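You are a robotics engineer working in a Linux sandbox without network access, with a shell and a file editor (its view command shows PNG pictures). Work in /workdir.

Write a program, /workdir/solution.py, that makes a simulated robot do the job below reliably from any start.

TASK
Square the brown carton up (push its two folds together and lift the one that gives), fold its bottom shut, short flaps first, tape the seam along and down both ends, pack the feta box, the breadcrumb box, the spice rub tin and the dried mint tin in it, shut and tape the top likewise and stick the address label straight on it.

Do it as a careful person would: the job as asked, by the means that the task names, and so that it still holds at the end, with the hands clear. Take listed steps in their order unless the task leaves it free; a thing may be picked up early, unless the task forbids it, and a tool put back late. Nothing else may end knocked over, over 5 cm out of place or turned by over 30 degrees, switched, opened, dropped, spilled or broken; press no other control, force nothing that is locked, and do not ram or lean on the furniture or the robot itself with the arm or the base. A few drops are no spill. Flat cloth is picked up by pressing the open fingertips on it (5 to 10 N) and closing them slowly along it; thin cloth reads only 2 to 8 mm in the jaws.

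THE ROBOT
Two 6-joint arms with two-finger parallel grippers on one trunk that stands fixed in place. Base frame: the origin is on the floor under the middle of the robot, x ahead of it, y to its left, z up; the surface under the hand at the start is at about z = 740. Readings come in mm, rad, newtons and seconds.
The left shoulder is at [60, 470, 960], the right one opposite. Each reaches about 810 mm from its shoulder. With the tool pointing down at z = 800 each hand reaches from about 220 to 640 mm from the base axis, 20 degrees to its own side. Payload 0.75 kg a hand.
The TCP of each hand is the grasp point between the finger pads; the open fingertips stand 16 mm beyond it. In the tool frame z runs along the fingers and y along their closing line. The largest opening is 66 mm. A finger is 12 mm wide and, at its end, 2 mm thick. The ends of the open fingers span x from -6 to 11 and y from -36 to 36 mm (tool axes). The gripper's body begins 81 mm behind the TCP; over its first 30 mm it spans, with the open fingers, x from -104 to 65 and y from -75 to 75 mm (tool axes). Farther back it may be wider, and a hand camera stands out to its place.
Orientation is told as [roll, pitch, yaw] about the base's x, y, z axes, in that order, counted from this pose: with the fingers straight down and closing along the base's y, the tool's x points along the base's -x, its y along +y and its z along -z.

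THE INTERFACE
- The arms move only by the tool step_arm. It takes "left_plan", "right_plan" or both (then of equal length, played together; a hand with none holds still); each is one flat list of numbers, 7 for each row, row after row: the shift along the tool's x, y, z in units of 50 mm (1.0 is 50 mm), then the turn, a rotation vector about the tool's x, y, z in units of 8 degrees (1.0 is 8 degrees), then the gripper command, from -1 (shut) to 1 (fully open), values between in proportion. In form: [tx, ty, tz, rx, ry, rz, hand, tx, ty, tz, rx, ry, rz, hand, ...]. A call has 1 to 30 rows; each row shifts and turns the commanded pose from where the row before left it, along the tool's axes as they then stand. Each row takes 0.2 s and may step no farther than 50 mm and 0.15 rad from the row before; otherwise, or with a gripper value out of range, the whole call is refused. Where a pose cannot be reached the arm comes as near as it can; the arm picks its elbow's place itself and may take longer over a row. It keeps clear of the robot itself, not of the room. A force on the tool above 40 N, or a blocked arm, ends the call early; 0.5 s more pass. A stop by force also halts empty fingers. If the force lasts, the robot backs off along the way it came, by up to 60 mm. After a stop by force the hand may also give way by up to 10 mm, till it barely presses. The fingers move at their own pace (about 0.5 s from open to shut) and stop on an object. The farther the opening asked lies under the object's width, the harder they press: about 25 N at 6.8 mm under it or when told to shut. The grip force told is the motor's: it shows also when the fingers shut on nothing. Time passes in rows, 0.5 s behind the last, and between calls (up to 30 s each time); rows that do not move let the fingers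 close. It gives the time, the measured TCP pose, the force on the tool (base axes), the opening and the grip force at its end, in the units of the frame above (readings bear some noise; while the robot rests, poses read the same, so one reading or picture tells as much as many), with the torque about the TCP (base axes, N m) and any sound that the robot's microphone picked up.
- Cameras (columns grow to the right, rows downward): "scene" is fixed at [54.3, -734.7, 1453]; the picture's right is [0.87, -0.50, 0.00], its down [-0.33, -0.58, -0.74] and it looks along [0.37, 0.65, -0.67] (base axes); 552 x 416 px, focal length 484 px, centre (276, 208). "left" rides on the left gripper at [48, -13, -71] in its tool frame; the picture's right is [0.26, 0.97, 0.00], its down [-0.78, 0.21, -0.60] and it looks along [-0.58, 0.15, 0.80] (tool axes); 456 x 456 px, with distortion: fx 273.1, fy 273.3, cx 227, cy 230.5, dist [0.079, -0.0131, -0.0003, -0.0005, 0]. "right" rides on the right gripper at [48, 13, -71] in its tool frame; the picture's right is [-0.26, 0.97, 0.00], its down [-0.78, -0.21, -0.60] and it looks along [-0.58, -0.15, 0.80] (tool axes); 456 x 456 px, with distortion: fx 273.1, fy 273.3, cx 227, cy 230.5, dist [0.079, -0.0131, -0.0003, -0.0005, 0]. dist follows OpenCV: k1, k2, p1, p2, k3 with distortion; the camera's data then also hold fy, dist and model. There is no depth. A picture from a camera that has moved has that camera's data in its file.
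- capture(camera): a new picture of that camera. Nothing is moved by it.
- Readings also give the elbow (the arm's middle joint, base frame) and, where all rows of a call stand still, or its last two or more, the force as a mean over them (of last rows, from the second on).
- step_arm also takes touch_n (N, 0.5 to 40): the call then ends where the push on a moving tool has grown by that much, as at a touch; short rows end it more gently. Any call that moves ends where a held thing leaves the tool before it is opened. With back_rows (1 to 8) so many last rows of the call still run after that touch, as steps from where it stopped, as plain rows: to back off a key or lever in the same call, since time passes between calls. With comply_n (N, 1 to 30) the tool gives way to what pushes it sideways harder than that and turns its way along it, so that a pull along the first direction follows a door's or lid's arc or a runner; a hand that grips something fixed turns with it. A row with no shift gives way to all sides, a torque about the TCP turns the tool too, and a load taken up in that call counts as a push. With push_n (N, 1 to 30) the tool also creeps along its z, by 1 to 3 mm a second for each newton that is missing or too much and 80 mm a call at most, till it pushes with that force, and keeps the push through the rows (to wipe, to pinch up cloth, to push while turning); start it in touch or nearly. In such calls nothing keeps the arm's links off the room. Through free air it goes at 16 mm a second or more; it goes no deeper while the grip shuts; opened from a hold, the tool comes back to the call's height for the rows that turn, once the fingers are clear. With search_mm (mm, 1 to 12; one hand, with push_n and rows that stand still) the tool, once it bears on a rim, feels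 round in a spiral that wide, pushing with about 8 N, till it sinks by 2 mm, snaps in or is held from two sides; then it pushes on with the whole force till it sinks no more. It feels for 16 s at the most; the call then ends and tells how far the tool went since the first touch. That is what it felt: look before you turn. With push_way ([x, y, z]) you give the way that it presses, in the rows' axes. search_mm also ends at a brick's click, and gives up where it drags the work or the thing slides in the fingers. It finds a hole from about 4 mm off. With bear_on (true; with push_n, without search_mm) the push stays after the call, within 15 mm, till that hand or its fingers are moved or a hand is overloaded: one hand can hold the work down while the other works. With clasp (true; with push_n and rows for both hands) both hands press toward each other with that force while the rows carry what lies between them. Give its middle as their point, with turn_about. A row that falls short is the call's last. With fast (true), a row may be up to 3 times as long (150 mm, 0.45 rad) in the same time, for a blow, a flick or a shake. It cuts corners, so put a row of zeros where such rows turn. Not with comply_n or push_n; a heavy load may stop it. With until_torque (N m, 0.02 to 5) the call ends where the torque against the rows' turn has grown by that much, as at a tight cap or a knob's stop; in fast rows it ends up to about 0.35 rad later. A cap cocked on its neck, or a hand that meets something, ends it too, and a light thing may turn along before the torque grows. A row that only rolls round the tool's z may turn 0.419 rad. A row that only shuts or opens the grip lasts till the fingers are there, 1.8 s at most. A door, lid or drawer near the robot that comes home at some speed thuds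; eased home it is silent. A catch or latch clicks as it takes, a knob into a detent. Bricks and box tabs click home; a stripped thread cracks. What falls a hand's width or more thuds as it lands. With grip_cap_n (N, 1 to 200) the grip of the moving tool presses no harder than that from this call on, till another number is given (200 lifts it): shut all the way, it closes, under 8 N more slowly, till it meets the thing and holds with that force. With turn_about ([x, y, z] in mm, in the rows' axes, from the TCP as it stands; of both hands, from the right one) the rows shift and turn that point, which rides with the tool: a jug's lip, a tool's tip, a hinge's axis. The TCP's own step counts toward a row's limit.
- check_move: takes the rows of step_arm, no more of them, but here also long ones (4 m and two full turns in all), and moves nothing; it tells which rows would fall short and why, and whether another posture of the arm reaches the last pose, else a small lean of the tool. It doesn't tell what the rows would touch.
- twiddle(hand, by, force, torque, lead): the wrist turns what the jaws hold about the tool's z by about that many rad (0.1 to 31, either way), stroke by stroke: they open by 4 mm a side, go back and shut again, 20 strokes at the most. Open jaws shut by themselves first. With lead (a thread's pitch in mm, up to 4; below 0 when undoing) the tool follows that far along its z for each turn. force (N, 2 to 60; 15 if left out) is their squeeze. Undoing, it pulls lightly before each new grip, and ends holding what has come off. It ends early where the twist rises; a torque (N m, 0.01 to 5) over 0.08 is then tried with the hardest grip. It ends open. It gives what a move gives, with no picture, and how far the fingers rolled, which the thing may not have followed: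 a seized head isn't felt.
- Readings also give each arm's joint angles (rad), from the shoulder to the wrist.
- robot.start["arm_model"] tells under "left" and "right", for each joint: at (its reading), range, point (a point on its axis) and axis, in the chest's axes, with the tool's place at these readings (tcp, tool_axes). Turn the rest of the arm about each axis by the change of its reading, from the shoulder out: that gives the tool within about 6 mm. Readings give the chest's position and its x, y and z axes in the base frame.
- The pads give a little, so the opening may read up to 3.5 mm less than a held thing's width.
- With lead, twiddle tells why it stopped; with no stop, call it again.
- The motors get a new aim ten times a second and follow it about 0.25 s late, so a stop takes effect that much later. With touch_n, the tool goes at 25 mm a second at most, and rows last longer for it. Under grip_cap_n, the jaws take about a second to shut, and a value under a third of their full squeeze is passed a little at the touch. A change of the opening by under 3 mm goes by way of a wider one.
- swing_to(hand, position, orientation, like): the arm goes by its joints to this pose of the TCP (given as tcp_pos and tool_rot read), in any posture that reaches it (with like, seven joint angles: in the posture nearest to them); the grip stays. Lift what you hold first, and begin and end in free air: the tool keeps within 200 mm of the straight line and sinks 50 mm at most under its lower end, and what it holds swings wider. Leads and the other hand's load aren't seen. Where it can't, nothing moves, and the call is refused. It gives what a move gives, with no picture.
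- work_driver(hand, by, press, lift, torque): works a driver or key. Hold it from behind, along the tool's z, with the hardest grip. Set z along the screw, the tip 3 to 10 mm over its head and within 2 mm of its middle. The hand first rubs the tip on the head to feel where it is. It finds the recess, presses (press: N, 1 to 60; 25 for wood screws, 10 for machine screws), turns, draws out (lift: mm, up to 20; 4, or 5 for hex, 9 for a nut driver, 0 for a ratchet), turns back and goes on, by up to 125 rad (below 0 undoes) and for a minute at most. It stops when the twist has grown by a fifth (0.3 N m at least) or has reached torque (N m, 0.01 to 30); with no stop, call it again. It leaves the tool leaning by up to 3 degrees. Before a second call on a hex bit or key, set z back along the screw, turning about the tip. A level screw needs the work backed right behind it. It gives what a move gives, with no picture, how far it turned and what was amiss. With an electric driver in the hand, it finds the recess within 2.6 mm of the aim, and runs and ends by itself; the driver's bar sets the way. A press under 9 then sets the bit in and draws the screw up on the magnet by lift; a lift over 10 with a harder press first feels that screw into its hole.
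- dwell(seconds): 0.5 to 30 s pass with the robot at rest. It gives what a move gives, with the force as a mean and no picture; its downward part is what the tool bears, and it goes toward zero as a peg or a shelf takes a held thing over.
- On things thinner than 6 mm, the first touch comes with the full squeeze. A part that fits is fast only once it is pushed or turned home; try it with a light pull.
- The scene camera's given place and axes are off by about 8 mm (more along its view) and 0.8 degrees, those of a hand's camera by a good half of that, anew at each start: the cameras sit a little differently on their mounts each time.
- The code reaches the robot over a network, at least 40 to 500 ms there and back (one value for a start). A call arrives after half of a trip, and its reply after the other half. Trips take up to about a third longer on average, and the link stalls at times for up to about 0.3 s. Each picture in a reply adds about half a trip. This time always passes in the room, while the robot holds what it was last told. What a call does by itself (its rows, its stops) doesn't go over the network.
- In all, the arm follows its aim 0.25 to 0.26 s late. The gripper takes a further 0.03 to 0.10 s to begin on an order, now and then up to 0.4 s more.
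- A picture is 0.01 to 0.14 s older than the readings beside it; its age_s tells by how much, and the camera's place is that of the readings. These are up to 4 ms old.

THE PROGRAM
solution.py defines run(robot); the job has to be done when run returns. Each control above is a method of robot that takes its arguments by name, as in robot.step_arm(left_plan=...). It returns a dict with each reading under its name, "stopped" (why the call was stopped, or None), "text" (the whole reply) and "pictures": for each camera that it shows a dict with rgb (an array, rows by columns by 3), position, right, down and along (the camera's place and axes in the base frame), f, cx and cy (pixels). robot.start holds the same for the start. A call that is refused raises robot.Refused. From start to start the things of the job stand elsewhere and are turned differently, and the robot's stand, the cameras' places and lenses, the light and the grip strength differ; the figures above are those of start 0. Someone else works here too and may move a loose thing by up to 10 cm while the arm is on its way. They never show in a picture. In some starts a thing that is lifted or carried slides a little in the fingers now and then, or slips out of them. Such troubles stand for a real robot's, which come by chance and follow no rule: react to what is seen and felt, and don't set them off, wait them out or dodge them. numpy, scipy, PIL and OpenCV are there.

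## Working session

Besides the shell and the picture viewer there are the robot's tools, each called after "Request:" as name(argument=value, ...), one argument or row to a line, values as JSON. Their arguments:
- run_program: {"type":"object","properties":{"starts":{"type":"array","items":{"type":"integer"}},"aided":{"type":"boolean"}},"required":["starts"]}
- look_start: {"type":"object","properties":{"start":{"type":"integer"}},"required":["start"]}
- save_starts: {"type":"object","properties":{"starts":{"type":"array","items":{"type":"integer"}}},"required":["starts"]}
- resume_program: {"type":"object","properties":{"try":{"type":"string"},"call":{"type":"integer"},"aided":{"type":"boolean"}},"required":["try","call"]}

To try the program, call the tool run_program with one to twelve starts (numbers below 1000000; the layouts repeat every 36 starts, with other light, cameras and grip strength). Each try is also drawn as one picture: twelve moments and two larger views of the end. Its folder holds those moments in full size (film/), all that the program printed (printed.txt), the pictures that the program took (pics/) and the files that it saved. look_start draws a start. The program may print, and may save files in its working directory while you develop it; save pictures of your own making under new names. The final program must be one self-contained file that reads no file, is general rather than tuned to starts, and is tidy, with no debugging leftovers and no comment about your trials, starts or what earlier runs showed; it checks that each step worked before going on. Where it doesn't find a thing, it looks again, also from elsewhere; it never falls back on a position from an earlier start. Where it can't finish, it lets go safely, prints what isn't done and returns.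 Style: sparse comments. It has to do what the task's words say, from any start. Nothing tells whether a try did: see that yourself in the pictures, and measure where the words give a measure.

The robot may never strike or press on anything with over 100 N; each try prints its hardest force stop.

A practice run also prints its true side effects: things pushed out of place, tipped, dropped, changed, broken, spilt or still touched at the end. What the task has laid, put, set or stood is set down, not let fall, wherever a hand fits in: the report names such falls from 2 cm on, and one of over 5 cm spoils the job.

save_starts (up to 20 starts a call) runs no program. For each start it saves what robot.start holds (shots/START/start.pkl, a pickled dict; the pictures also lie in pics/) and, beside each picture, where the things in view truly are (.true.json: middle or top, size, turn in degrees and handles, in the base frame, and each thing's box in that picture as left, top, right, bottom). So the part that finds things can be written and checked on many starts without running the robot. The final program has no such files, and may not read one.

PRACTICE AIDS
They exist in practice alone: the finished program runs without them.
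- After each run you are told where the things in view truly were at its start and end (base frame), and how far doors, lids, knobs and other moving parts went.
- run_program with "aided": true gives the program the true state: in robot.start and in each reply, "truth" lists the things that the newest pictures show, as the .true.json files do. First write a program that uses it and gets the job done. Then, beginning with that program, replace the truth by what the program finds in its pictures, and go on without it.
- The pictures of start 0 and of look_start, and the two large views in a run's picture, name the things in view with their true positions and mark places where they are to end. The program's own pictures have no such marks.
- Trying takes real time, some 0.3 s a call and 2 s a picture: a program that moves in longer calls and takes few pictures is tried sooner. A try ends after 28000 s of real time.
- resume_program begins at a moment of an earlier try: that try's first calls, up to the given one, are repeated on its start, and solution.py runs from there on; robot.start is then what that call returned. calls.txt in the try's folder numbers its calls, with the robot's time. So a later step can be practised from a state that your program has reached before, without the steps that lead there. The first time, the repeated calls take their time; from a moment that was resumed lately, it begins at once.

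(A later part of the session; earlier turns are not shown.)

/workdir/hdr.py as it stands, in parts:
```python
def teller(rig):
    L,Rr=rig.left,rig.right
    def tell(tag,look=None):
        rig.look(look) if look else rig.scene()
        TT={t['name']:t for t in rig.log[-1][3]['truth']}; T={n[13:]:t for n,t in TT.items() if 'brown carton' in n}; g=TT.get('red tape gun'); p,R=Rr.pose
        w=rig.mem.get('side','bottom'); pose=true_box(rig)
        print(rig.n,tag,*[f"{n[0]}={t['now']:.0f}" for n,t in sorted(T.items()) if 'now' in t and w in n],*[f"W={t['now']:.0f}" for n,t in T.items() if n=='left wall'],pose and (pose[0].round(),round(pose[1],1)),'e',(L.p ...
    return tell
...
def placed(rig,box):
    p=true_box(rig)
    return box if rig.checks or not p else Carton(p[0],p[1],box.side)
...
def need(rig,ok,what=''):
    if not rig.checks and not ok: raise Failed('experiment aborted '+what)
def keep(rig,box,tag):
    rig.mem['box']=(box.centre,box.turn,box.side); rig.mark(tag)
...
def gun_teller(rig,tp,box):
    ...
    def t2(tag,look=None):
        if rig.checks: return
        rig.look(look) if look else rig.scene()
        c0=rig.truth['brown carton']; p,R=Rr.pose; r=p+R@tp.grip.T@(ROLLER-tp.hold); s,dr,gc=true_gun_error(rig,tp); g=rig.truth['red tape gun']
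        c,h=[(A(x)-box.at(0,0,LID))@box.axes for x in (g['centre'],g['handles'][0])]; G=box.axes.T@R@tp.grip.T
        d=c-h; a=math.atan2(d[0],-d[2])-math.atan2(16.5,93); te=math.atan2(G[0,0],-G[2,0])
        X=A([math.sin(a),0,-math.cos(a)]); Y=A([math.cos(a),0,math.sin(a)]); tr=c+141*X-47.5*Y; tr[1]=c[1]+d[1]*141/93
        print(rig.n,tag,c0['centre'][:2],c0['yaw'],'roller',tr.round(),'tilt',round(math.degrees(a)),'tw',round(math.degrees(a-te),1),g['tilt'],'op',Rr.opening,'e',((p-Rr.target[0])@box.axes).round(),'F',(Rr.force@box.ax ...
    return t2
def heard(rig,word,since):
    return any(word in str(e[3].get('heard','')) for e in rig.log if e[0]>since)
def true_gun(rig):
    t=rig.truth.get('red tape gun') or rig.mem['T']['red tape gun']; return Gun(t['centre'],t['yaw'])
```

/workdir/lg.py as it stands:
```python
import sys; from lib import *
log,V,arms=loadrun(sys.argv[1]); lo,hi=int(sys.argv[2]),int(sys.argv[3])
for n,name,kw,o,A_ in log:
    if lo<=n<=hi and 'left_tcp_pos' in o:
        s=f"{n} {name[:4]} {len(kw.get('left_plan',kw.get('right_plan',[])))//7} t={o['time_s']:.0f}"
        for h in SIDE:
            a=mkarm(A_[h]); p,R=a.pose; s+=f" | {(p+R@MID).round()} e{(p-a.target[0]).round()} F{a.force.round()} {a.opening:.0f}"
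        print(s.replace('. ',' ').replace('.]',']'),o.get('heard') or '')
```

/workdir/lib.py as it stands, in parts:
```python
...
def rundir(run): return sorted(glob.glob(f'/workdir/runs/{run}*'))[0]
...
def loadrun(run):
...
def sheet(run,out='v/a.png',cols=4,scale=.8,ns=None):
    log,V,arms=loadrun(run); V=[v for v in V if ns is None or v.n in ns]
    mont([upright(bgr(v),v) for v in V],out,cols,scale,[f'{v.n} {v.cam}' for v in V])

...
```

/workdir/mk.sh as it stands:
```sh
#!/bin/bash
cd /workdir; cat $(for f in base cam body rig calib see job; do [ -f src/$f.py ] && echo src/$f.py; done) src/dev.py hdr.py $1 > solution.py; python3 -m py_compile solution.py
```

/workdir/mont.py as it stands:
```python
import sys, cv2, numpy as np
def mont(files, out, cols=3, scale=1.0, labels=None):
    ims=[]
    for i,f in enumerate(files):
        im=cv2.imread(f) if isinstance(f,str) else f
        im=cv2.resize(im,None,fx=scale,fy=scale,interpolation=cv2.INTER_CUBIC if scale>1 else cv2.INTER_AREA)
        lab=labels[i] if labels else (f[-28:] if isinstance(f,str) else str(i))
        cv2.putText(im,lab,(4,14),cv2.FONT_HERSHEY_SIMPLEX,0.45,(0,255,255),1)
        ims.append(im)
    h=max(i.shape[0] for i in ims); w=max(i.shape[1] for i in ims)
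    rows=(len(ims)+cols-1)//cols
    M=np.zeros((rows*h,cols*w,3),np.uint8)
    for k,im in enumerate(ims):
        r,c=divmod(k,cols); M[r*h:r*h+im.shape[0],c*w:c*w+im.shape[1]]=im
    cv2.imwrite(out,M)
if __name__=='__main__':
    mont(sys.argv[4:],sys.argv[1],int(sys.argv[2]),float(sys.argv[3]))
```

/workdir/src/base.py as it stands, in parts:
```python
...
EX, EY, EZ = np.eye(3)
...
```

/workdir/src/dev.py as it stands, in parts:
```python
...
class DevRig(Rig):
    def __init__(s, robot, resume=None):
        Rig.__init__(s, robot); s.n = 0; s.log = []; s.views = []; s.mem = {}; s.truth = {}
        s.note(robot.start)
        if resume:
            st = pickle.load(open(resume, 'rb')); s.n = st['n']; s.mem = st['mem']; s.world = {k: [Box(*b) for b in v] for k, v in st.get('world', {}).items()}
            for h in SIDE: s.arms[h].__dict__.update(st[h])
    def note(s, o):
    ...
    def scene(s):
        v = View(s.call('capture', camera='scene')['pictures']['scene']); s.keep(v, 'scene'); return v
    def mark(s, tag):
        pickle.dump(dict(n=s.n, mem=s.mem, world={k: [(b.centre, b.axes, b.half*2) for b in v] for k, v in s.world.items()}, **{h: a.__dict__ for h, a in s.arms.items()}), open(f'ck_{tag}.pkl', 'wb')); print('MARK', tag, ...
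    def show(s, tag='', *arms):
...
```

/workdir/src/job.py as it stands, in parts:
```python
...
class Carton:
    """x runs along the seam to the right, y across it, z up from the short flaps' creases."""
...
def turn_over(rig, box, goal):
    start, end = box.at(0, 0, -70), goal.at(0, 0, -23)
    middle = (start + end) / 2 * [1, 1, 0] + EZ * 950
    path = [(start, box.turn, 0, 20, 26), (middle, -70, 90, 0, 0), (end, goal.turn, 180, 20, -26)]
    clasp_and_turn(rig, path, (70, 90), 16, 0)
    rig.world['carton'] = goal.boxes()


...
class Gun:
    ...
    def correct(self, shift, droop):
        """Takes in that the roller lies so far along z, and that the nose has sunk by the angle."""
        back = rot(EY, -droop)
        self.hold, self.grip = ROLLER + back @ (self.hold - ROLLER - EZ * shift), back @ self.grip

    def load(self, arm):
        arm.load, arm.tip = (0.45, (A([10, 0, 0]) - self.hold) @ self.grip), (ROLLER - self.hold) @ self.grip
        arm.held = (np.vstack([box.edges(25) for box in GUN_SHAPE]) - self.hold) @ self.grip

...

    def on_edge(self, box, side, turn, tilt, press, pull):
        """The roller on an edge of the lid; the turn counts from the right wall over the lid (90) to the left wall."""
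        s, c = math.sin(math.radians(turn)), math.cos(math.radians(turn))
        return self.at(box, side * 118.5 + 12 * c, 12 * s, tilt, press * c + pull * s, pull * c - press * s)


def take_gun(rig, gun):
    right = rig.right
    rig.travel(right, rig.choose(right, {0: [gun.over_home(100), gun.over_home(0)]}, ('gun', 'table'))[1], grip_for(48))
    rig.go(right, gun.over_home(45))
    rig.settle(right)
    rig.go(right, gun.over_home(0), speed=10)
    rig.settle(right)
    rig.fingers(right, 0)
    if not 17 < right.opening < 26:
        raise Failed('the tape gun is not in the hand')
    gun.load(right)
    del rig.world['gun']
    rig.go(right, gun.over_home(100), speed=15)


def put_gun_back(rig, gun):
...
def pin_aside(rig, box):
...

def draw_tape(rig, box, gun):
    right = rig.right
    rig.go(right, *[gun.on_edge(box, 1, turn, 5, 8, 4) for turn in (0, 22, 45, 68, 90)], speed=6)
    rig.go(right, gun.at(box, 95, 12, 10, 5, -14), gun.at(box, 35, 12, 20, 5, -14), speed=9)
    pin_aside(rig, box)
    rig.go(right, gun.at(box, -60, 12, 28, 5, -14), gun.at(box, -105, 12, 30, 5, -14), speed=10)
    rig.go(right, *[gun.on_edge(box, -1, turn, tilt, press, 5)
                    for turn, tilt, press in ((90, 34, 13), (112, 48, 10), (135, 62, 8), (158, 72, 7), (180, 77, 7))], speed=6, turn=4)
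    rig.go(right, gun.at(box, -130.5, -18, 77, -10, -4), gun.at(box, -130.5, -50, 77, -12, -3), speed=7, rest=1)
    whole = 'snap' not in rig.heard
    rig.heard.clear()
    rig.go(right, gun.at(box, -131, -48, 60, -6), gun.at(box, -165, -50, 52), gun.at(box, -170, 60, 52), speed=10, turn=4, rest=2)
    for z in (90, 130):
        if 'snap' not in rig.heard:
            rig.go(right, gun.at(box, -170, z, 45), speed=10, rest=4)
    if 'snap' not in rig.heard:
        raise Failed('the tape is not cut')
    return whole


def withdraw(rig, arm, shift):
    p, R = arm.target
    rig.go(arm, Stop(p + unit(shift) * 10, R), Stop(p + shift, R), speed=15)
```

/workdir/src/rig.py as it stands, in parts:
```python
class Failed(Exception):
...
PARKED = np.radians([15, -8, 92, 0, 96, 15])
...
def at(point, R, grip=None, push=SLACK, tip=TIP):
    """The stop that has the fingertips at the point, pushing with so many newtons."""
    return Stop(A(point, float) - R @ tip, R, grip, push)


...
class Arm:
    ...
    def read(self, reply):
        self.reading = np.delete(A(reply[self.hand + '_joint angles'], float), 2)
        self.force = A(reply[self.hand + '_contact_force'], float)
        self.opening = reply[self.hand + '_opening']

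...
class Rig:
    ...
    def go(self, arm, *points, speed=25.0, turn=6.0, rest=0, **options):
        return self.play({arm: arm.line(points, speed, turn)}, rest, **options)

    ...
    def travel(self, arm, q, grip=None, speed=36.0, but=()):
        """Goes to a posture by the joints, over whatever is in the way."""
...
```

View /workdir/v/a.png

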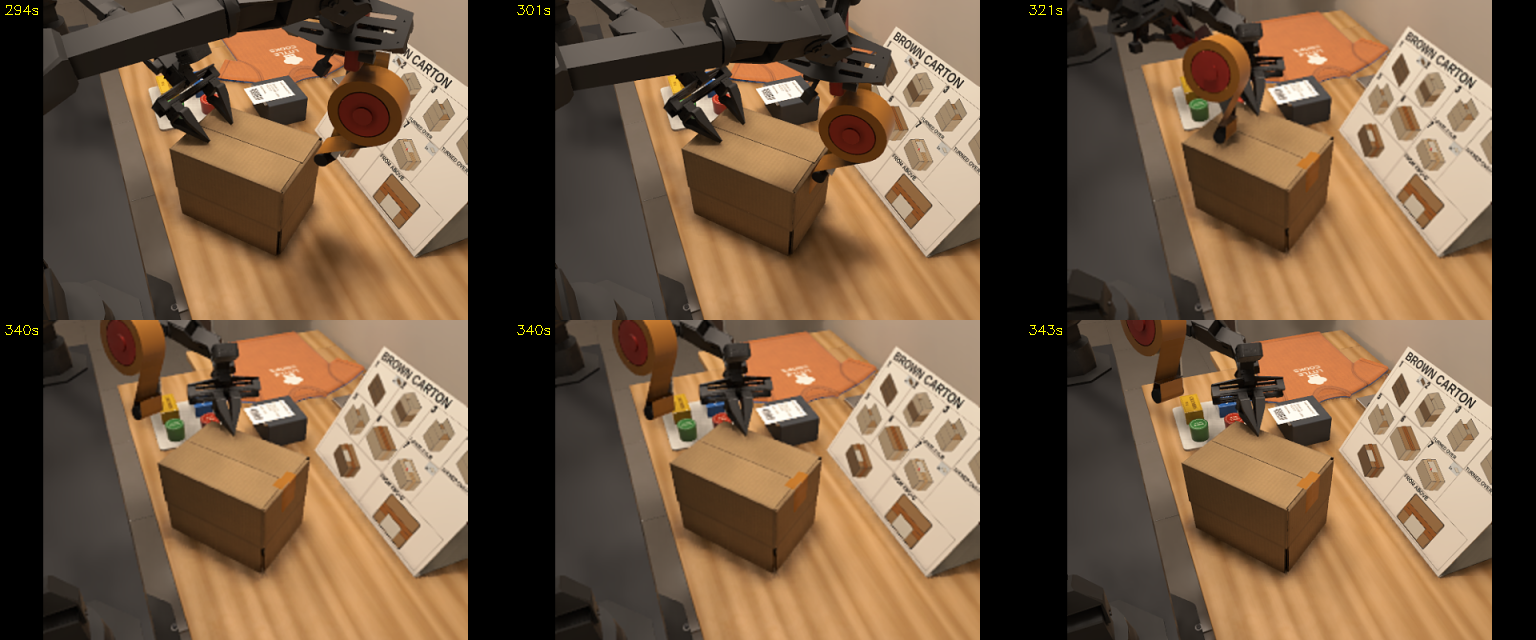

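```bash
cd /workdir && python3 - <<'EOF'
s=open('src/dev.py').read()
s=s.replace("""        if resume:
            st = pickle.load(open(resume, 'rb'));""","""        if resume:
            st = pickle.load(open(resume, 'rb'))
            s.truth.update(st.get('truth', {}));""")
s=s.replace("s.truth.update(st.get('truth', {})); s.n","s.truth.update(st.get('truth', {})); s.n")
s=s.replace("pickle.dump(dict(n=s.n, mem=s.mem,","pickle.dump(dict(n=s.n, mem=s.mem, truth=s.truth,")
open('src/dev.py','w').write(s)
open('mkck.py','w').write('''import sys; from lib import *
run,n,base=sys.argv[1],int(sys.argv[2]),sys.argv[3]
log,V,arms=loadrun(run); st=pickle.load(open(base,'rb')); e=[e for e in log if e[0]==n][0]
st.update(n=n,**e[4]); 
for k in sys.argv[4:]: st['world'].pop(k,None)
pickle.dump(st,open(rundir(run)+f'/ck_{n}.pkl','wb'))
''')
s=open('hdr.py').read()
s=s.replace("""round(math.degrees(a-te),1),g['tilt'],""","""round(math.degrees(a-te),1),'yaw',g['yaw'],g['tilt'],'c',gc.round(),""")
open('hdr.py','w').write(s)
EOF
python3 mkck.py 049 145 runs/040_start25/ck_held.pkl gun
cat > exp24.py <<'EOF'
RESUME='/workdir/runs/049_start25/ck_145.pkl'
def experiment(rig):
    L,Rr=rig.left,rig.right; box=Carton(*rig.mem['box']); gun=true_gun(rig); t2=gun_teller(rig,gun,box)
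    gun.correct(-8.2326,3.6802); gun.correct(1.3207,-0.8179)
    rig.go(Rr,*[gun.on_edge(box, 1, turn, 5, 8, 4) for turn in (0, 22, 45, 68, 90)], speed=6); t2('edge',L)
    rig.go(Rr,gun.at(box, 95, 12, 10, 5, -14),speed=9); t2('95',L)
    rig.go(Rr,gun.at(box, 75, 12, 13, 5, -14),speed=9); t2('75',L); rig.scene()
    rig.go(Rr,gun.at(box, 55, 12, 17, 5, -14),speed=9); t2('55',L)
    rig.go(Rr,gun.at(box, 35, 12, 20, 5, -14),speed=9); t2('35',L); rig.scene()
EOF
./mk.sh exp24.py && python3 dry.py
```

```text
dry ok 152 calls 9 s
```

Request:
resume_program(
  try="049_start25",
  call=145,
  aided=true,
)

```text
start 25: the program ran to its end; ended at 298 s after 2 calls; force stops 0; side effects: kit carton back bottom is still touched; kit carton front bottom is still touched; picture: runs/050_start25/film.png
truly, at the start (base frame, mm): brown carton middle [460.0, -163.0, 742.0], turned -90.0 degrees; feta box middle [443.0, 239.0, 766.0], turned -92.0 degrees; brown carton inside top [415.0, -163.0, 823.0], turned -90.0 degrees; breadcrumb box middle [347.0, 243.0, 768.0], turned -92.0 degrees; spice rub tin middle [439.0, 129.0, 767.0], turned 178.0 degrees; dried mint tin middle [343.0, 133.0, 769.0], turned 178.0 degrees; address label middle [581.0, 60.0, 815.0], turned -90.0 degrees; goods board middle [393.0, 193.0, 744.0], turned 178.0 degrees; brown carton left bottom flap middle [372.0, -128.0, 748.0], turned to 0.0 degrees (shut 90.0, open 0.0); brown carton front bottom flap middle [368.0, -163.0, 742.0], turned to 0.0 degrees (shut 90.0, open 0.0); brown carton left wall middle [459.0, -128.0, 748.0], turned to 2.0 degrees (shut 90.0, open 0.0); label feeder middle [607.0, 60.0, 777.0], turned -90.0 degrees; brown carton back bottom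 flap middle [369.0, -323.0, 751.0], turned to 0.0 degrees (shut 90.0, open 0.0); brown carton right bottom flap middle [373.0, -358.0, 745.0], turned to -0.0 degrees (shut 90.0, open 0.0); brown carton back wall middle [460.0, -323.0, 751.0], turned to 178.0 degrees (shut 90.0, open 0.0); brown carton left top flap middle [547.0, -127.0, 748.0], turned to 0.0 degrees (shut 90.0, open 0.0)
truly, at the end (base frame, mm): brown carton middle [347.0, -282.0, 871.0], turned -50.0 degrees; feta box middle [443.0, 239.0, 766.0], turned -92.0 degrees; brown carton inside top [410.0, -230.0, 916.0], turned -50.0 degrees; breadcrumb box middle [347.0, 243.0, 768.0], turned -92.0 degrees; spice rub tin middle [439.0, 129.0, 767.0], turned 178.0 degrees; dried mint tin middle [343.0, 133.0, 769.0], turned 178.0 degrees; address label middle [581.0, 60.0, 815.0], turned -90.0 degrees; brown carton left bottom flap middle [362.0, -173.0, 919.0], turned to 89.3 degrees (shut 90.0, open 0.0); brown carton front bottom flap middle [378.0, -256.0, 930.0], turned to 79.4 degrees (shut 90.0, open 0.0); brown carton back bottom flap middle [445.0, -206.0, 929.0], turned to 80.6 degrees (shut 90.0, open 0.0); brown carton left wall middle [337.0, -141.0, 871.0], turned to 88.7 degrees (shut 90.0, open 0.0); brown carton right bottom flap middle [461.0, -289.0, 919.0], turned to 89.3 degrees (shut 90.0, open 0.0); red tape gun middle [420.0, -607.0, 769.0], turned 0.0 degrees; brown carton right wall middle [486.0, -321.0, 871.0], turned to 88.7 degrees (shut 90.0, open 0.0); brown carton front top flap middle [348.0, -282.0, 780.0], turned to 0.4 degrees (shut 90.0, open 0.0); brown carton right top flap middle [486.0, -321.0, 784.0], turned to -0.0 degrees (shut 90.0, open 0.0)
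truly, parts that move: brown carton left bottom flap turns from 90 (shut) to 0 (open) degrees: 0 at the start, 0 to 90 on the way, 89.3 at the end; brown carton front bottom flap turns from 90 (shut) to 0 (open) degrees: 0 at the start, 0 to 90.3 on the way, 79.4 at the end; brown carton left wall turns from 90 (shut) to 0 (open) degrees: 2 at the start, 2 to 88.7 on the way, 88.7 at the end; brown carton back bottom flap turns from 90 (shut) to 0 (open) degrees: 0 at the start, 0 to 90.3 on the way, 80.6 at the end; brown carton right bottom flap turns from 90 (shut) to 0 (open) degrees: -0 at the start, -0 to 90 on the way, 89.3 at the end; brown carton back wall turns from 90 (shut) to 0 (open) degrees: 178 at the start, 178 to 178 on the way, 178 at the end; brown carton left top flap turns from 90 (shut) to 0 (open) degrees: 0 at the start, 0 to 0 on the way, 0 at the end; brown carton right wall turns from 90 (shut) to 0 (open) degrees: 88.7 at the start, 88.7 to 88.7 on the way, 88.7 at the end
Traceback (most recent call last):
  File "solution.py", line 1159, in experiment
    rig.go(Rr,*[gun.on_edge(box, 1, turn, 5, 8, 4) for turn in (0, 22, 45, 68, 90)], speed=6); t2('edge',L)
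                                                                                               ~~^^^^^^^^^^
  File "solution.py", line 1145, in t2
    c0=rig.truth['brown carton']; p,R=Rr.pose; r=p+R@tp.grip.T@(ROLLER-tp.hold); s,dr,gc=true_gun_error(rig,tp); g=rig.truth['red tape gun']
                                                                                         ~~~~~~~~~~~~~~^^^^^^^^
  File "solution.py", line 1138, in true_gun_error
    g=rig.truth['red tape gun']; p,R=rig.right.pose; c,h=[tp.grip@R.T@(A(x)-p)+tp.hold for x in (g['centre'],g['handles'][0])]
      ~~~~~~~~~^^^^^^^^^^^^^^^^
KeyError: 'red tape gun'
```

```bash
cd /workdir && sed -n '1,2p;122,150p' runs/049_start25/calls.txt | cut -c1-110; echo; tail -26 runs/050_start25/calls.txt | cut -c1-110; python3 lg.py 049 124 143 | cut -c1-150;  python3 lg.py 050 145 150
```

```text
1 1.8 s swing_to
2 3.4 s swing_to
122 252.5 s step_arm
123 255.8 s step_arm
124 256.2 s capture
125 263.2 s step_arm
126 265.9 s step_arm
127 267.4 s step_arm
128 268.5 s step_arm
129 270.4 s step_arm
130 271.6 s step_arm
131 273.0 s step_arm
132 275.2 s step_arm
133 282.1 s step_arm
134 287.6 s step_arm
135 288.7 s step_arm
136 289.0 s capture
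137 290.2 s step_arm
138 291.3 s step_arm
139 292.6 s step_arm
140 293.1 s capture
141 293.6 s capture
142 296.2 s step_arm
143 298.5 s step_arm
144 300.7 s step_arm
145 301.1 s capture
146 303.3 s step_arm
147 307.4 s step_arm
148 309.7 s step_arm
149 313.0 s step_arm
150 314.0 s step_arm

122 252.5 s step_arm
123 255.8 s step_arm
124 256.2 s capture
125 263.2 s step_arm
126 265.9 s step_arm
127 267.4 s step_arm
128 268.5 s step_arm
129 270.4 s step_arm
130 271.6 s step_arm
131 273.0 s step_arm
132 275.2 s step_arm
133 276.4 s step_arm
134 281.9 s step_arm
135 283.0 s step_arm
136 283.3 s capture
137 284.5 s step_arm
138 285.5 s step_arm
139 286.6 s step_arm
140 287.1 s capture
141 287.6 s capture
142 290.2 s step_arm
143 292.5 s step_arm
144 294.8 s step_arm
145 295.1 s capture
146 297.3 s step_arm
147 297.7 s capture
125 step 30 t=263 | [ 376 -188  925] e[-1  0 -4] F[ 1 -2 29] 66 | [ 476 -496  907] e[0 1 2] F[ 7 -2 -2] 48 
126 step 9 t=266 | [ 374 -189  925] e[-2  0 -5] F[ 0 -2 29] 66 | [ 414 -587  853] e[ 1 -0  0] F[ 7 -3 -2] 48 
127 step 3 t=267 | [ 374 -189  925] e[-2  0 -5] F[-2  2 28] 66 | [ 412 -589  799] e[-0 -2  1] F[ 1 -1  3] 48 
128 step 1 t=268 | [ 374 -189  925] e[-2  0 -5] F[-1  1 29] 66 | [ 413 -586  797] e[-0  1 -1] F[ 2 -2  3] 48 
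129 step 5 t=270 | [ 374 -189  925] e[-2  0 -5] F[-0  1 28] 66 | [ 411 -584  751] e[-1  3 -2] F[-3  2  4] 48 
130 step 1 t=272 | [ 374 -189  925] e[-2  0 -5] F[-1  1 27] 66 | [ 413 -587  752] e[-0 -1 -0] F[-3  1 -6] 48 
131 step 2 t=273 | [ 374 -189  925] e[-2  0 -5] F[ 0  0 27] 66 | [ 414 -589  754] e[ 1 -2  1] F[-2  1 -1] 22 
132 step 7 t=275 | [ 374 -189  925] e[-2  0 -5] F[-0  0 29] 66 | [ 412 -588  851] e[-1 -2 -1] F[-1 -1 -7] 22 
133 step 30 t=282 | [ 374 -189  925] e[-2  0 -5] F[-1  1 28] 66 | [ 560 -417 1099] e[ 0 -1 -2] F[-3  0 -8] 22 
134 step 23 t=288 | [ 374 -188  924] e[-2  0 -5] F[ 0  1 29] 66 | [ 534 -353 1140] e[ 1 -1 -3] F[10  0 -1] 22 
135 step 1 t=289 | [ 374 -188  924] e[-2  0 -5] F[-0 -1 29] 66 | [ 534 -353 1141] e[ 1 -0 -2] F[10  0 -1] 22 
137 step 1 t=290 | [ 374 -188  924] e[-2  0 -5] F[-0 -0 28] 66 | [ 535 -352 1139] e[ 0 -1 -3] F[ -8  -1 -10] 22 
138 step 1 t=291 | [ 374 -188  924] e[-2  0 -5] F[ 0  0 28] 66 | [ 536 -350 1144] e[1 1 2] F[ 5 -1 -5] 22 
139 step 1 t=293 | [ 374 -188  924] e[-2  0 -5] F[-0  0 28] 66 | [ 536 -351 1143] e[ 0 -1  1] F[ 8  2 -3] 22 
142 step 8 t=296 | [ 374 -188  924] e[-2  0 -5] F[-1 -0 29] 66 | [ 532 -349 1045] e[-1 -0 -2] F[ 1  0 -0] 22 
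143 step 7 t=298 | [ 374 -188  924] e[-2  0 -5] F[-1  1 29] 66 | [ 512 -327 1044] e[-6  5 -3] F[11 -4 -5] 23 
146 step 6 t=297 | [ 375 -191  935] e[-2 -1  5] F[ 1 -3  4] 66 | [ 499 -624  913] e[ -16 -302 -200] F[-5  3 -2] 0 
```

```bash
cd /workdir
python3 mkck.py 049 144 runs/040_start25/ck_held.pkl gun; sed -i 's/ck_145/ck_144/' exp24.py; ./mk.sh exp24.py && python3 dry.py
```

```text
dry ok 151 calls 9 s
```

Request:
resume_program(
  try="049_start25",
  call=144,
  aided=true,
)

```text
start 25: the program ran to its end; ended at 313 s after 12 calls; force stops 0; side effects: kit carton back bottom is still touched; kit carton front bottom is still touched; kit gun is still touched; picture: runs/051_start25/film.png
truly, at the start (base frame, mm): brown carton middle [460.0, -163.0, 742.0], turned -90.0 degrees; feta box middle [443.0, 239.0, 766.0], turned -92.0 degrees; brown carton inside top [415.0, -163.0, 823.0], turned -90.0 degrees; breadcrumb box middle [347.0, 243.0, 768.0], turned -92.0 degrees; spice rub tin middle [439.0, 129.0, 767.0], turned 178.0 degrees; dried mint tin middle [343.0, 133.0, 769.0], turned 178.0 degrees; address label middle [581.0, 60.0, 815.0], turned -90.0 degrees; goods board middle [393.0, 193.0, 744.0], turned 178.0 degrees; brown carton left bottom flap middle [372.0, -128.0, 748.0], turned to 0.0 degrees (shut 90.0, open 0.0); brown carton front bottom flap middle [368.0, -163.0, 742.0], turned to 0.0 degrees (shut 90.0, open 0.0); brown carton left wall middle [459.0, -128.0, 748.0], turned to 2.0 degrees (shut 90.0, open 0.0); label feeder middle [607.0, 60.0, 777.0], turned -90.0 degrees; brown carton back bottom flap middle [369.0, -323.0, 751.0], turned to 0.0 degrees (shut 90.0, open 0.0); brown carton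 right bottom flap middle [373.0, -358.0, 745.0], turned to -0.0 degrees (shut 90.0, open 0.0); brown carton back wall middle [460.0, -323.0, 751.0], turned to 178.0 degrees (shut 90.0, open 0.0); brown carton left top flap middle [547.0, -127.0, 748.0], turned to 0.0 degrees (shut 90.0, open 0.0)
truly, at the end (base frame, mm): brown carton middle [329.0, -265.0, 871.0], turned -52.0 degrees; feta box middle [443.0, 239.0, 766.0], turned -92.0 degrees; brown carton inside top [394.0, -215.0, 916.0], turned -52.0 degrees; breadcrumb box middle [347.0, 243.0, 768.0], turned -92.0 degrees; spice rub tin middle [439.0, 129.0, 767.0], turned 178.0 degrees; dried mint tin middle [343.0, 133.0, 769.0], turned 178.0 degrees; address label middle [581.0, 60.0, 815.0], turned -90.0 degrees; brown carton left bottom flap middle [348.0, -156.0, 918.0], turned to 90.5 degrees (shut 90.0, open 0.0); brown carton front bottom flap middle [361.0, -240.0, 922.0], turned to 90.3 degrees (shut 90.0, open 0.0); brown carton back bottom flap middle [429.0, -193.0, 922.0], turned to 90.3 degrees (shut 90.0, open 0.0); red tape gun middle [432.0, -265.0, 1082.0], turned -57.0 degrees; brown carton right bottom flap middle [442.0, -276.0, 918.0], turned to 90.6 degrees (shut 90.0, open 0.0); brown carton right wall middle [466.0, -309.0, 871.0], turned to 88.7 degrees (shut 90.0, open 0.0); brown carton front top flap middle [329.0, -265.0, 780.0], turned to 0.6 degrees (shut 90.0, open 0.0); brown carton right top flap middle [466.0, -309.0, 784.0], turned to 0.0 degrees (shut 90.0, open 0.0); label feeder middle [607.0, 60.0, 777.0], turned -90.0 degrees
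truly, parts that move: brown carton left bottom flap turns from 90 (shut) to 0 (open) degrees: 0 at the start, 0 to 90.5 on the way, 90.5 at the end; brown carton front bottom flap turns from 90 (shut) to 0 (open) degrees: 0 at the start, 0 to 90.3 on the way, 90.3 at the end; brown carton left wall turns from 90 (shut) to 0 (open) degrees: 2 at the start, 2 to 88.7 on the way, 88.7 at the end; brown carton back bottom flap turns from 90 (shut) to 0 (open) degrees: 0 at the start, 0 to 90.3 on the way, 90.3 at the end; brown carton right bottom flap turns from 90 (shut) to 0 (open) degrees: -0 at the start, -0 to 90.6 on the way, 90.6 at the end; brown carton back wall turns from 90 (shut) to 0 (open) degrees: 178 at the start, 178 to 178 on the way, 178 at the end; brown carton left top flap turns from 90 (shut) to 0 (open) degrees: 0 at the start, 0 to 0 on the way, 0 at the end; brown carton right wall turns from 90 (shut) to 0 (open) degrees: 88.7 at the start, 88.7 to 88.7 on the way, 88.7 at the end
145 SOUND rip
146 edge [347.0, -282.0] -50.0 roller [134.  -1.  -1.] tilt 10 tw 5.9 yaw -48.0 90 c [ 3.  6. -1.] op 23.1 e [-2. -2. -8.] F [8. 6. 1.] [-1. -0. 29.]
148 95 [347.0, -282.0] -50.0 roller [136.  -9. -14.] tilt 20 tw 10.1 yaw -63.0 82 c [ 1.  9. -1.] op 24.8 e [  4.  -4. -26.] F [13. 10. -0.] [-1. -0. 30.]
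150 75 [344.0, -280.0] -51.0 roller [132. -12.  -9.] tilt 25 tw 10.0 yaw -60.0 81 c [-0. 10. -0.] op 24.8 e [ 13.  -6. -26.] F [18.  9. -1.] [-0. -1. 32.]
153 55 [329.0, -265.0] -52.0 roller [113. -11.  -5.] tilt 31 tw 13.1 yaw -61.0 77 c [-2. 12. -1.] op 26.0 e [  9.  -5. -27.] F [12.  9. -1.] [ 4. -1. 30.]
155 35 [329.0, -265.0] -52.0 roller [73. -9. 12.] tilt 32 tw 12.5 yaw -57.0 79 c [-1. 12. -0.] op 26.0 e [-3. -6. -9.] F [2. 3. 8.] [ 4. -2. 29.]
```

```bash
cd /workdir && python3 - <<'EOF'
s=open('src/job.py').read()
old=s[s.index("    def on_edge(self, box"):s.index("def take_gun")]
s=s.replace(old,'''    def run(self, box, *points):
        return [self.at(box, *point) for point in points]


''')
old=s[s.index("def draw_tape"):s.index("def withdraw")]
s=s.replace(old,'''def draw_tape(rig, box, gun):
    right = rig.right
    rig.go(right, *gun.run(box, (127, 4, 5, 8, 1), (122, 15, 5, 8), (112, 14, 6, 6, -3), (102, 12, 8, 4, -11)), speed=4)
    rig.go(right, gun.at(box, 35, 12, 18, 4, -12), speed=9)
    pin_aside(rig, box)
    rig.go(right, *gun.run(box, (-60, 12, 26, 5, -13), (-100, 12, 29, 5, -14), (-130, 12, 32, 4, -13)), speed=9)
    rig.go(right, *gun.run(box, (-125, 11, 48, 1, -11), (-127, 8, 62, -2, -9), (-130, 4, 72, -5, -7), (-130.5, 0, 77, -7, -5),
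                           (-130.5, -18, 77, -10, -4), (-130.5, -50, 77, -12, -3)), speed=7, turn=4, rest=1)
    whole = 'snap' not in rig.heard
    rig.heard.clear()
    rig.go(right, *gun.run(box, (-131, -48, 60, -6), (-165, -50, 52), (-170, 60, 52)), speed=10, turn=4, rest=2)
    for z in (90, 130):
        if whole and 'snap' not in rig.heard:
            rig.go(right, gun.at(box, -170, z, 45), speed=10, rest=4)
    if whole and 'snap' not in rig.heard:
        raise Failed('the tape is not cut')
    return whole


''')
open('src/job.py','w').write(s)
EOF
cat > exp24.py <<'EOF'
RESUME='/workdir/runs/049_start25/ck_144.pkl'
def experiment(rig):
    L,Rr=rig.left,rig.right; box=Carton(*rig.mem['box']); gun=true_gun(rig); t2=gun_teller(rig,gun,box); tell=teller(rig)
    gun.correct(-8.2326,3.6802); gun.correct(1.3207,-0.8179)
    go=rig.go
    def spy(arm,*a,**k):
        r=go(arm,*a,**k)
        if arm is Rr: t2('')
        return r
    rig.go=spy
    whole=draw_tape(rig,box,gun); rig.go=go; need(rig,whole)
    withdraw(rig,L,EZ*60-box.e*30); rig.travel(L,PARKED,1.)
    put_gun_back(rig,gun); tell('put'); print(rig.truth['red tape gun'])
    box=placed(rig,box); keep(rig,box,'taped')
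    goal=Carton([415,-225],-50,'top')
    turn_over(rig,box,goal); rig.mem['side']='top'; tell('over')
    keep(rig,placed(rig,goal),'over')
EOF
./mk.sh exp24.py && python3 dry.py
```

```text
Traceback (most recent call last):
  File "solution.py", line 1164, in experiment
    put_gun_back(rig,gun); tell('put'); print(rig.truth['red tape gun'])
    ~~~~~~~~~~~~^^^^^^^^^
  File "solution.py", line 938, in put_gun_back
    rig.travel(right, rig.choose(right, {0: [gun.over_home(90), gun.over_home(0)]}, ('table',))[1], speed=24)
                      ~~~~~~~~~~^^^^^^^^^^^^^^^^^^^^^^^^^^^^^^^^^^^^^^^^^^^^^^^^^^^^^^^^^^^^^^^
  File "solution.py", line 1077, in choose
    try: return Rig.choose(s, arm, options, *a, **k)
                ~~~~~~~~~~^^^^^^^^^^^^^^^^^^^^^^^^^^
  File "solution.py", line 437, in choose
    raise Failed(f'the {arm.hand} arm finds no room to work')
Failed: the right arm finds no room to workPICK pin_aside left 15 (62, -46)
PICK put_gun_back right -83 0
```

```bash
cd /workdir && sed -i "s/gun=true_gun(rig); t2/gun=Gun((442,-570),0); t2/" exp24.py && ./mk.sh exp24.py && python3 dry.py
```

```text
dry ok 174 calls 99 sPICK pin_aside left 15 (62, -46)
PICK put_gun_back right 16 0
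CHK 160 n=6 put_gun_back r:table=0@5
CHK 161 n=1 put_gun_back r:table=7@0
CHK 162 n=1 put_gun_back r:table=7@0
PICK clasp_and_turn left 19 (180, 0, 1)
CHK 166 n=26 clasp_and_turn l:sing=2@18
PICK clasp_and_turn right 4 180
CHK 170 n=55 clasp_and_turn r:lim=6@38
```

Request:
resume_program(
  try="049_start25",
  call=144,
  aided=true,
)

```text
start 25: the program ran to its end; ended at 412 s after 40 calls; force stops 0; side effects: none; picture: runs/052_start25/film.png
truly, at the start (base frame, mm): brown carton middle [460.0, -163.0, 742.0], turned -90.0 degrees; feta box middle [443.0, 239.0, 766.0], turned -92.0 degrees; brown carton inside top [415.0, -163.0, 823.0], turned -90.0 degrees; breadcrumb box middle [347.0, 243.0, 768.0], turned -92.0 degrees; spice rub tin middle [439.0, 129.0, 767.0], turned 178.0 degrees; dried mint tin middle [343.0, 133.0, 769.0], turned 178.0 degrees; address label middle [581.0, 60.0, 815.0], turned -90.0 degrees; goods board middle [393.0, 193.0, 744.0], turned 178.0 degrees; brown carton left bottom flap middle [372.0, -128.0, 748.0], turned to 0.0 degrees (shut 90.0, open 0.0); brown carton front bottom flap middle [368.0, -163.0, 742.0], turned to 0.0 degrees (shut 90.0, open 0.0); brown carton left wall middle [459.0, -128.0, 748.0], turned to 2.0 degrees (shut 90.0, open 0.0); label feeder middle [607.0, 60.0, 777.0], turned -90.0 degrees; brown carton back bottom flap middle [369.0, -323.0, 751.0], turned to 0.0 degrees (shut 90.0, open 0.0); brown carton right bottom flap middle [373.0, -358.0, 745.0], turned to -0.0 degrees (shut 90.0, open 0.0); brown carton back wall middle [460.0, -323.0, 751.0], turned to 178.0 degrees (shut 90.0, open 0.0); brown carton left top flap middle [547.0, -127.0, 748.0],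 turned to 0.0 degrees (shut 90.0, open 0.0)
truly, at the end (base frame, mm): brown carton middle [474.0, -174.0, 792.0], turned -50.0 degrees; feta box middle [443.0, 239.0, 766.0], turned -92.0 degrees; breadcrumb box middle [347.0, 243.0, 768.0], turned -92.0 degrees; spice rub tin middle [439.0, 129.0, 767.0], turned 178.0 degrees; dried mint tin middle [343.0, 133.0, 769.0], turned 178.0 degrees; address label middle [581.0, 60.0, 815.0], turned -90.0 degrees; brown carton right top flap middle [487.0, -318.0, 880.0], turned to -0.0 degrees (shut 90.0, open 0.0); brown carton left top flap middle [338.0, -138.0, 880.0], turned to 0.0 degrees (shut 90.0, open 0.0); brown carton left wall middle [338.0, -138.0, 792.0], turned to 88.7 degrees (shut 90.0, open 0.0); brown carton right wall middle [487.0, -318.0, 792.0], turned to 88.7 degrees (shut 90.0, open 0.0); brown carton left bottom flap middle [365.0, -168.0, 746.0], turned to 89.9 degrees (shut 90.0, open 0.0); brown carton right bottom flap middle [460.0, -287.0, 746.0], turned to 89.9 degrees (shut 90.0, open 0.0); brown carton front top flap middle [474.0, -175.0, 884.0], turned to 1.0 degrees (shut 90.0, open 0.0); brown carton back top flap middle [350.0, -281.0, 884.0], turned to -0.2 degrees (shut 90.0, open 0.0); brown carton back wall middle [350.0, -281.0, 792.0], turned to 91.3 degrees (shut 90.0, open 0.0); brown carton back bottom flap middle [382.0, -255.0, 742.0], turned to 90.2 degrees (shut 90.0, open 0.0)
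truly, parts that move: brown carton left bottom flap turns from 90 (shut) to 0 (open) degrees: 0 at the start, 0 to 90.8 on the way, 89.9 at the end; brown carton front bottom flap turns from 90 (shut) to 0 (open) degrees: 0 at the start, 0 to 90.4 on the way, 90.2 at the end; brown carton left wall turns from 90 (shut) to 0 (open) degrees: 2 at the start, 2 to 88.7 on the way, 88.7 at the end; brown carton back bottom flap turns from 90 (shut) to 0 (open) degrees: 0 at the start, 0 to 90.4 on the way, 90.2 at the end; brown carton right bottom flap turns from 90 (shut) to 0 (open) degrees: -0 at the start, -0 to 90.9 on the way, 89.9 at the end; brown carton back wall turns from 90 (shut) to 0 (open) degrees: 178 at the start, 91.3 to 178 on the way, 91.3 at the end; brown carton left top flap turns from 90 (shut) to 0 (open) degrees: 0 at the start, 0 to 0 on the way, 0 at the end; brown carton front top flap turns from 90 (shut) to 0 (open) degrees: 0.4 at the start, 0.4 to 1.1 on the way, 1 at the end
145 SOUND rip, rip
146  [347.0, -282.0] -50.0 roller [89.  3. 10.] tilt 6 tw 0.4 yaw -30.0 92 c [ 3.  2. -1.] op 21.8 e [-8. -3.  1.] F [ 5.  6. 12.] [ 0. -0. 28.]
147 SOUND rip, rip
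148  [347.0, -282.0] -50.0 roller [32. -4. 11.] tilt 17 tw 0.5 yaw -49.0 90 c [3. 2. 0.] op 21.8 e [-3. -5.  2.] F [ 3.  6. 13.] [-1.  0. 29.]
154 SOUND rip, rip, rip, rip
155  [347.0, -282.0] -50.0 roller [-148.  -14.  -12.] tilt 28 tw -0.4 yaw -57.0 86 c [1. 2. 4.] op 21.8 e [ -8.  -3. -20.] F [ 6. -6. -7.] [ 3.  1. 24.]
156 SOUND rip, rip
158  [347.0, -283.0] -50.0 roller [-131.  -12.  -64.] tilt 73 tw -4.2 yaw -52.0 91 c [ 2. -0.  5.] op 22.7 e [ 4. -0. -4.] F [-8. -0. -1.] [ 2.  0. 23.]
159 SOUND snap
160  [347.0, -283.0] -50.0 roller [-179.  -11.   52.] tilt 47 tw -4.4 yaw -53.0 89 c [2. 1. 5.] op 22.9 e [ 1. -2.  0.] F [-0. -0. -9.] [ 1.  0. 24.]
173 put b=90 f=90 r=91 (array([ 411., -232.]), -51.2) e [-2. -0. -6.] [-0.  1.  0.]
{'name': 'red tape gun', 'centre': [443.0, -567.0, 769.0], 'size': [307.0, 125.0, 58.0], 'yaw': 1.0, 'tilt': 0, 'foot_top_z': [740.0, 798.0], 'handles': [[350.0, -585.0, 769.0]]}
MARK taped 173
184 over b=-0 f=1 l=0 r=-0 W=89 (array([ 412., -228.]), -50.4) e [-2. -0. -6.] [-1.  1.  1.]
MARK over 184
```

```bash
cd /workdir
python3 -c "
from lib import *
sheet('052',ns=(160,173,184),cols=3,scale=.9)"
```

```text
(no output)
```

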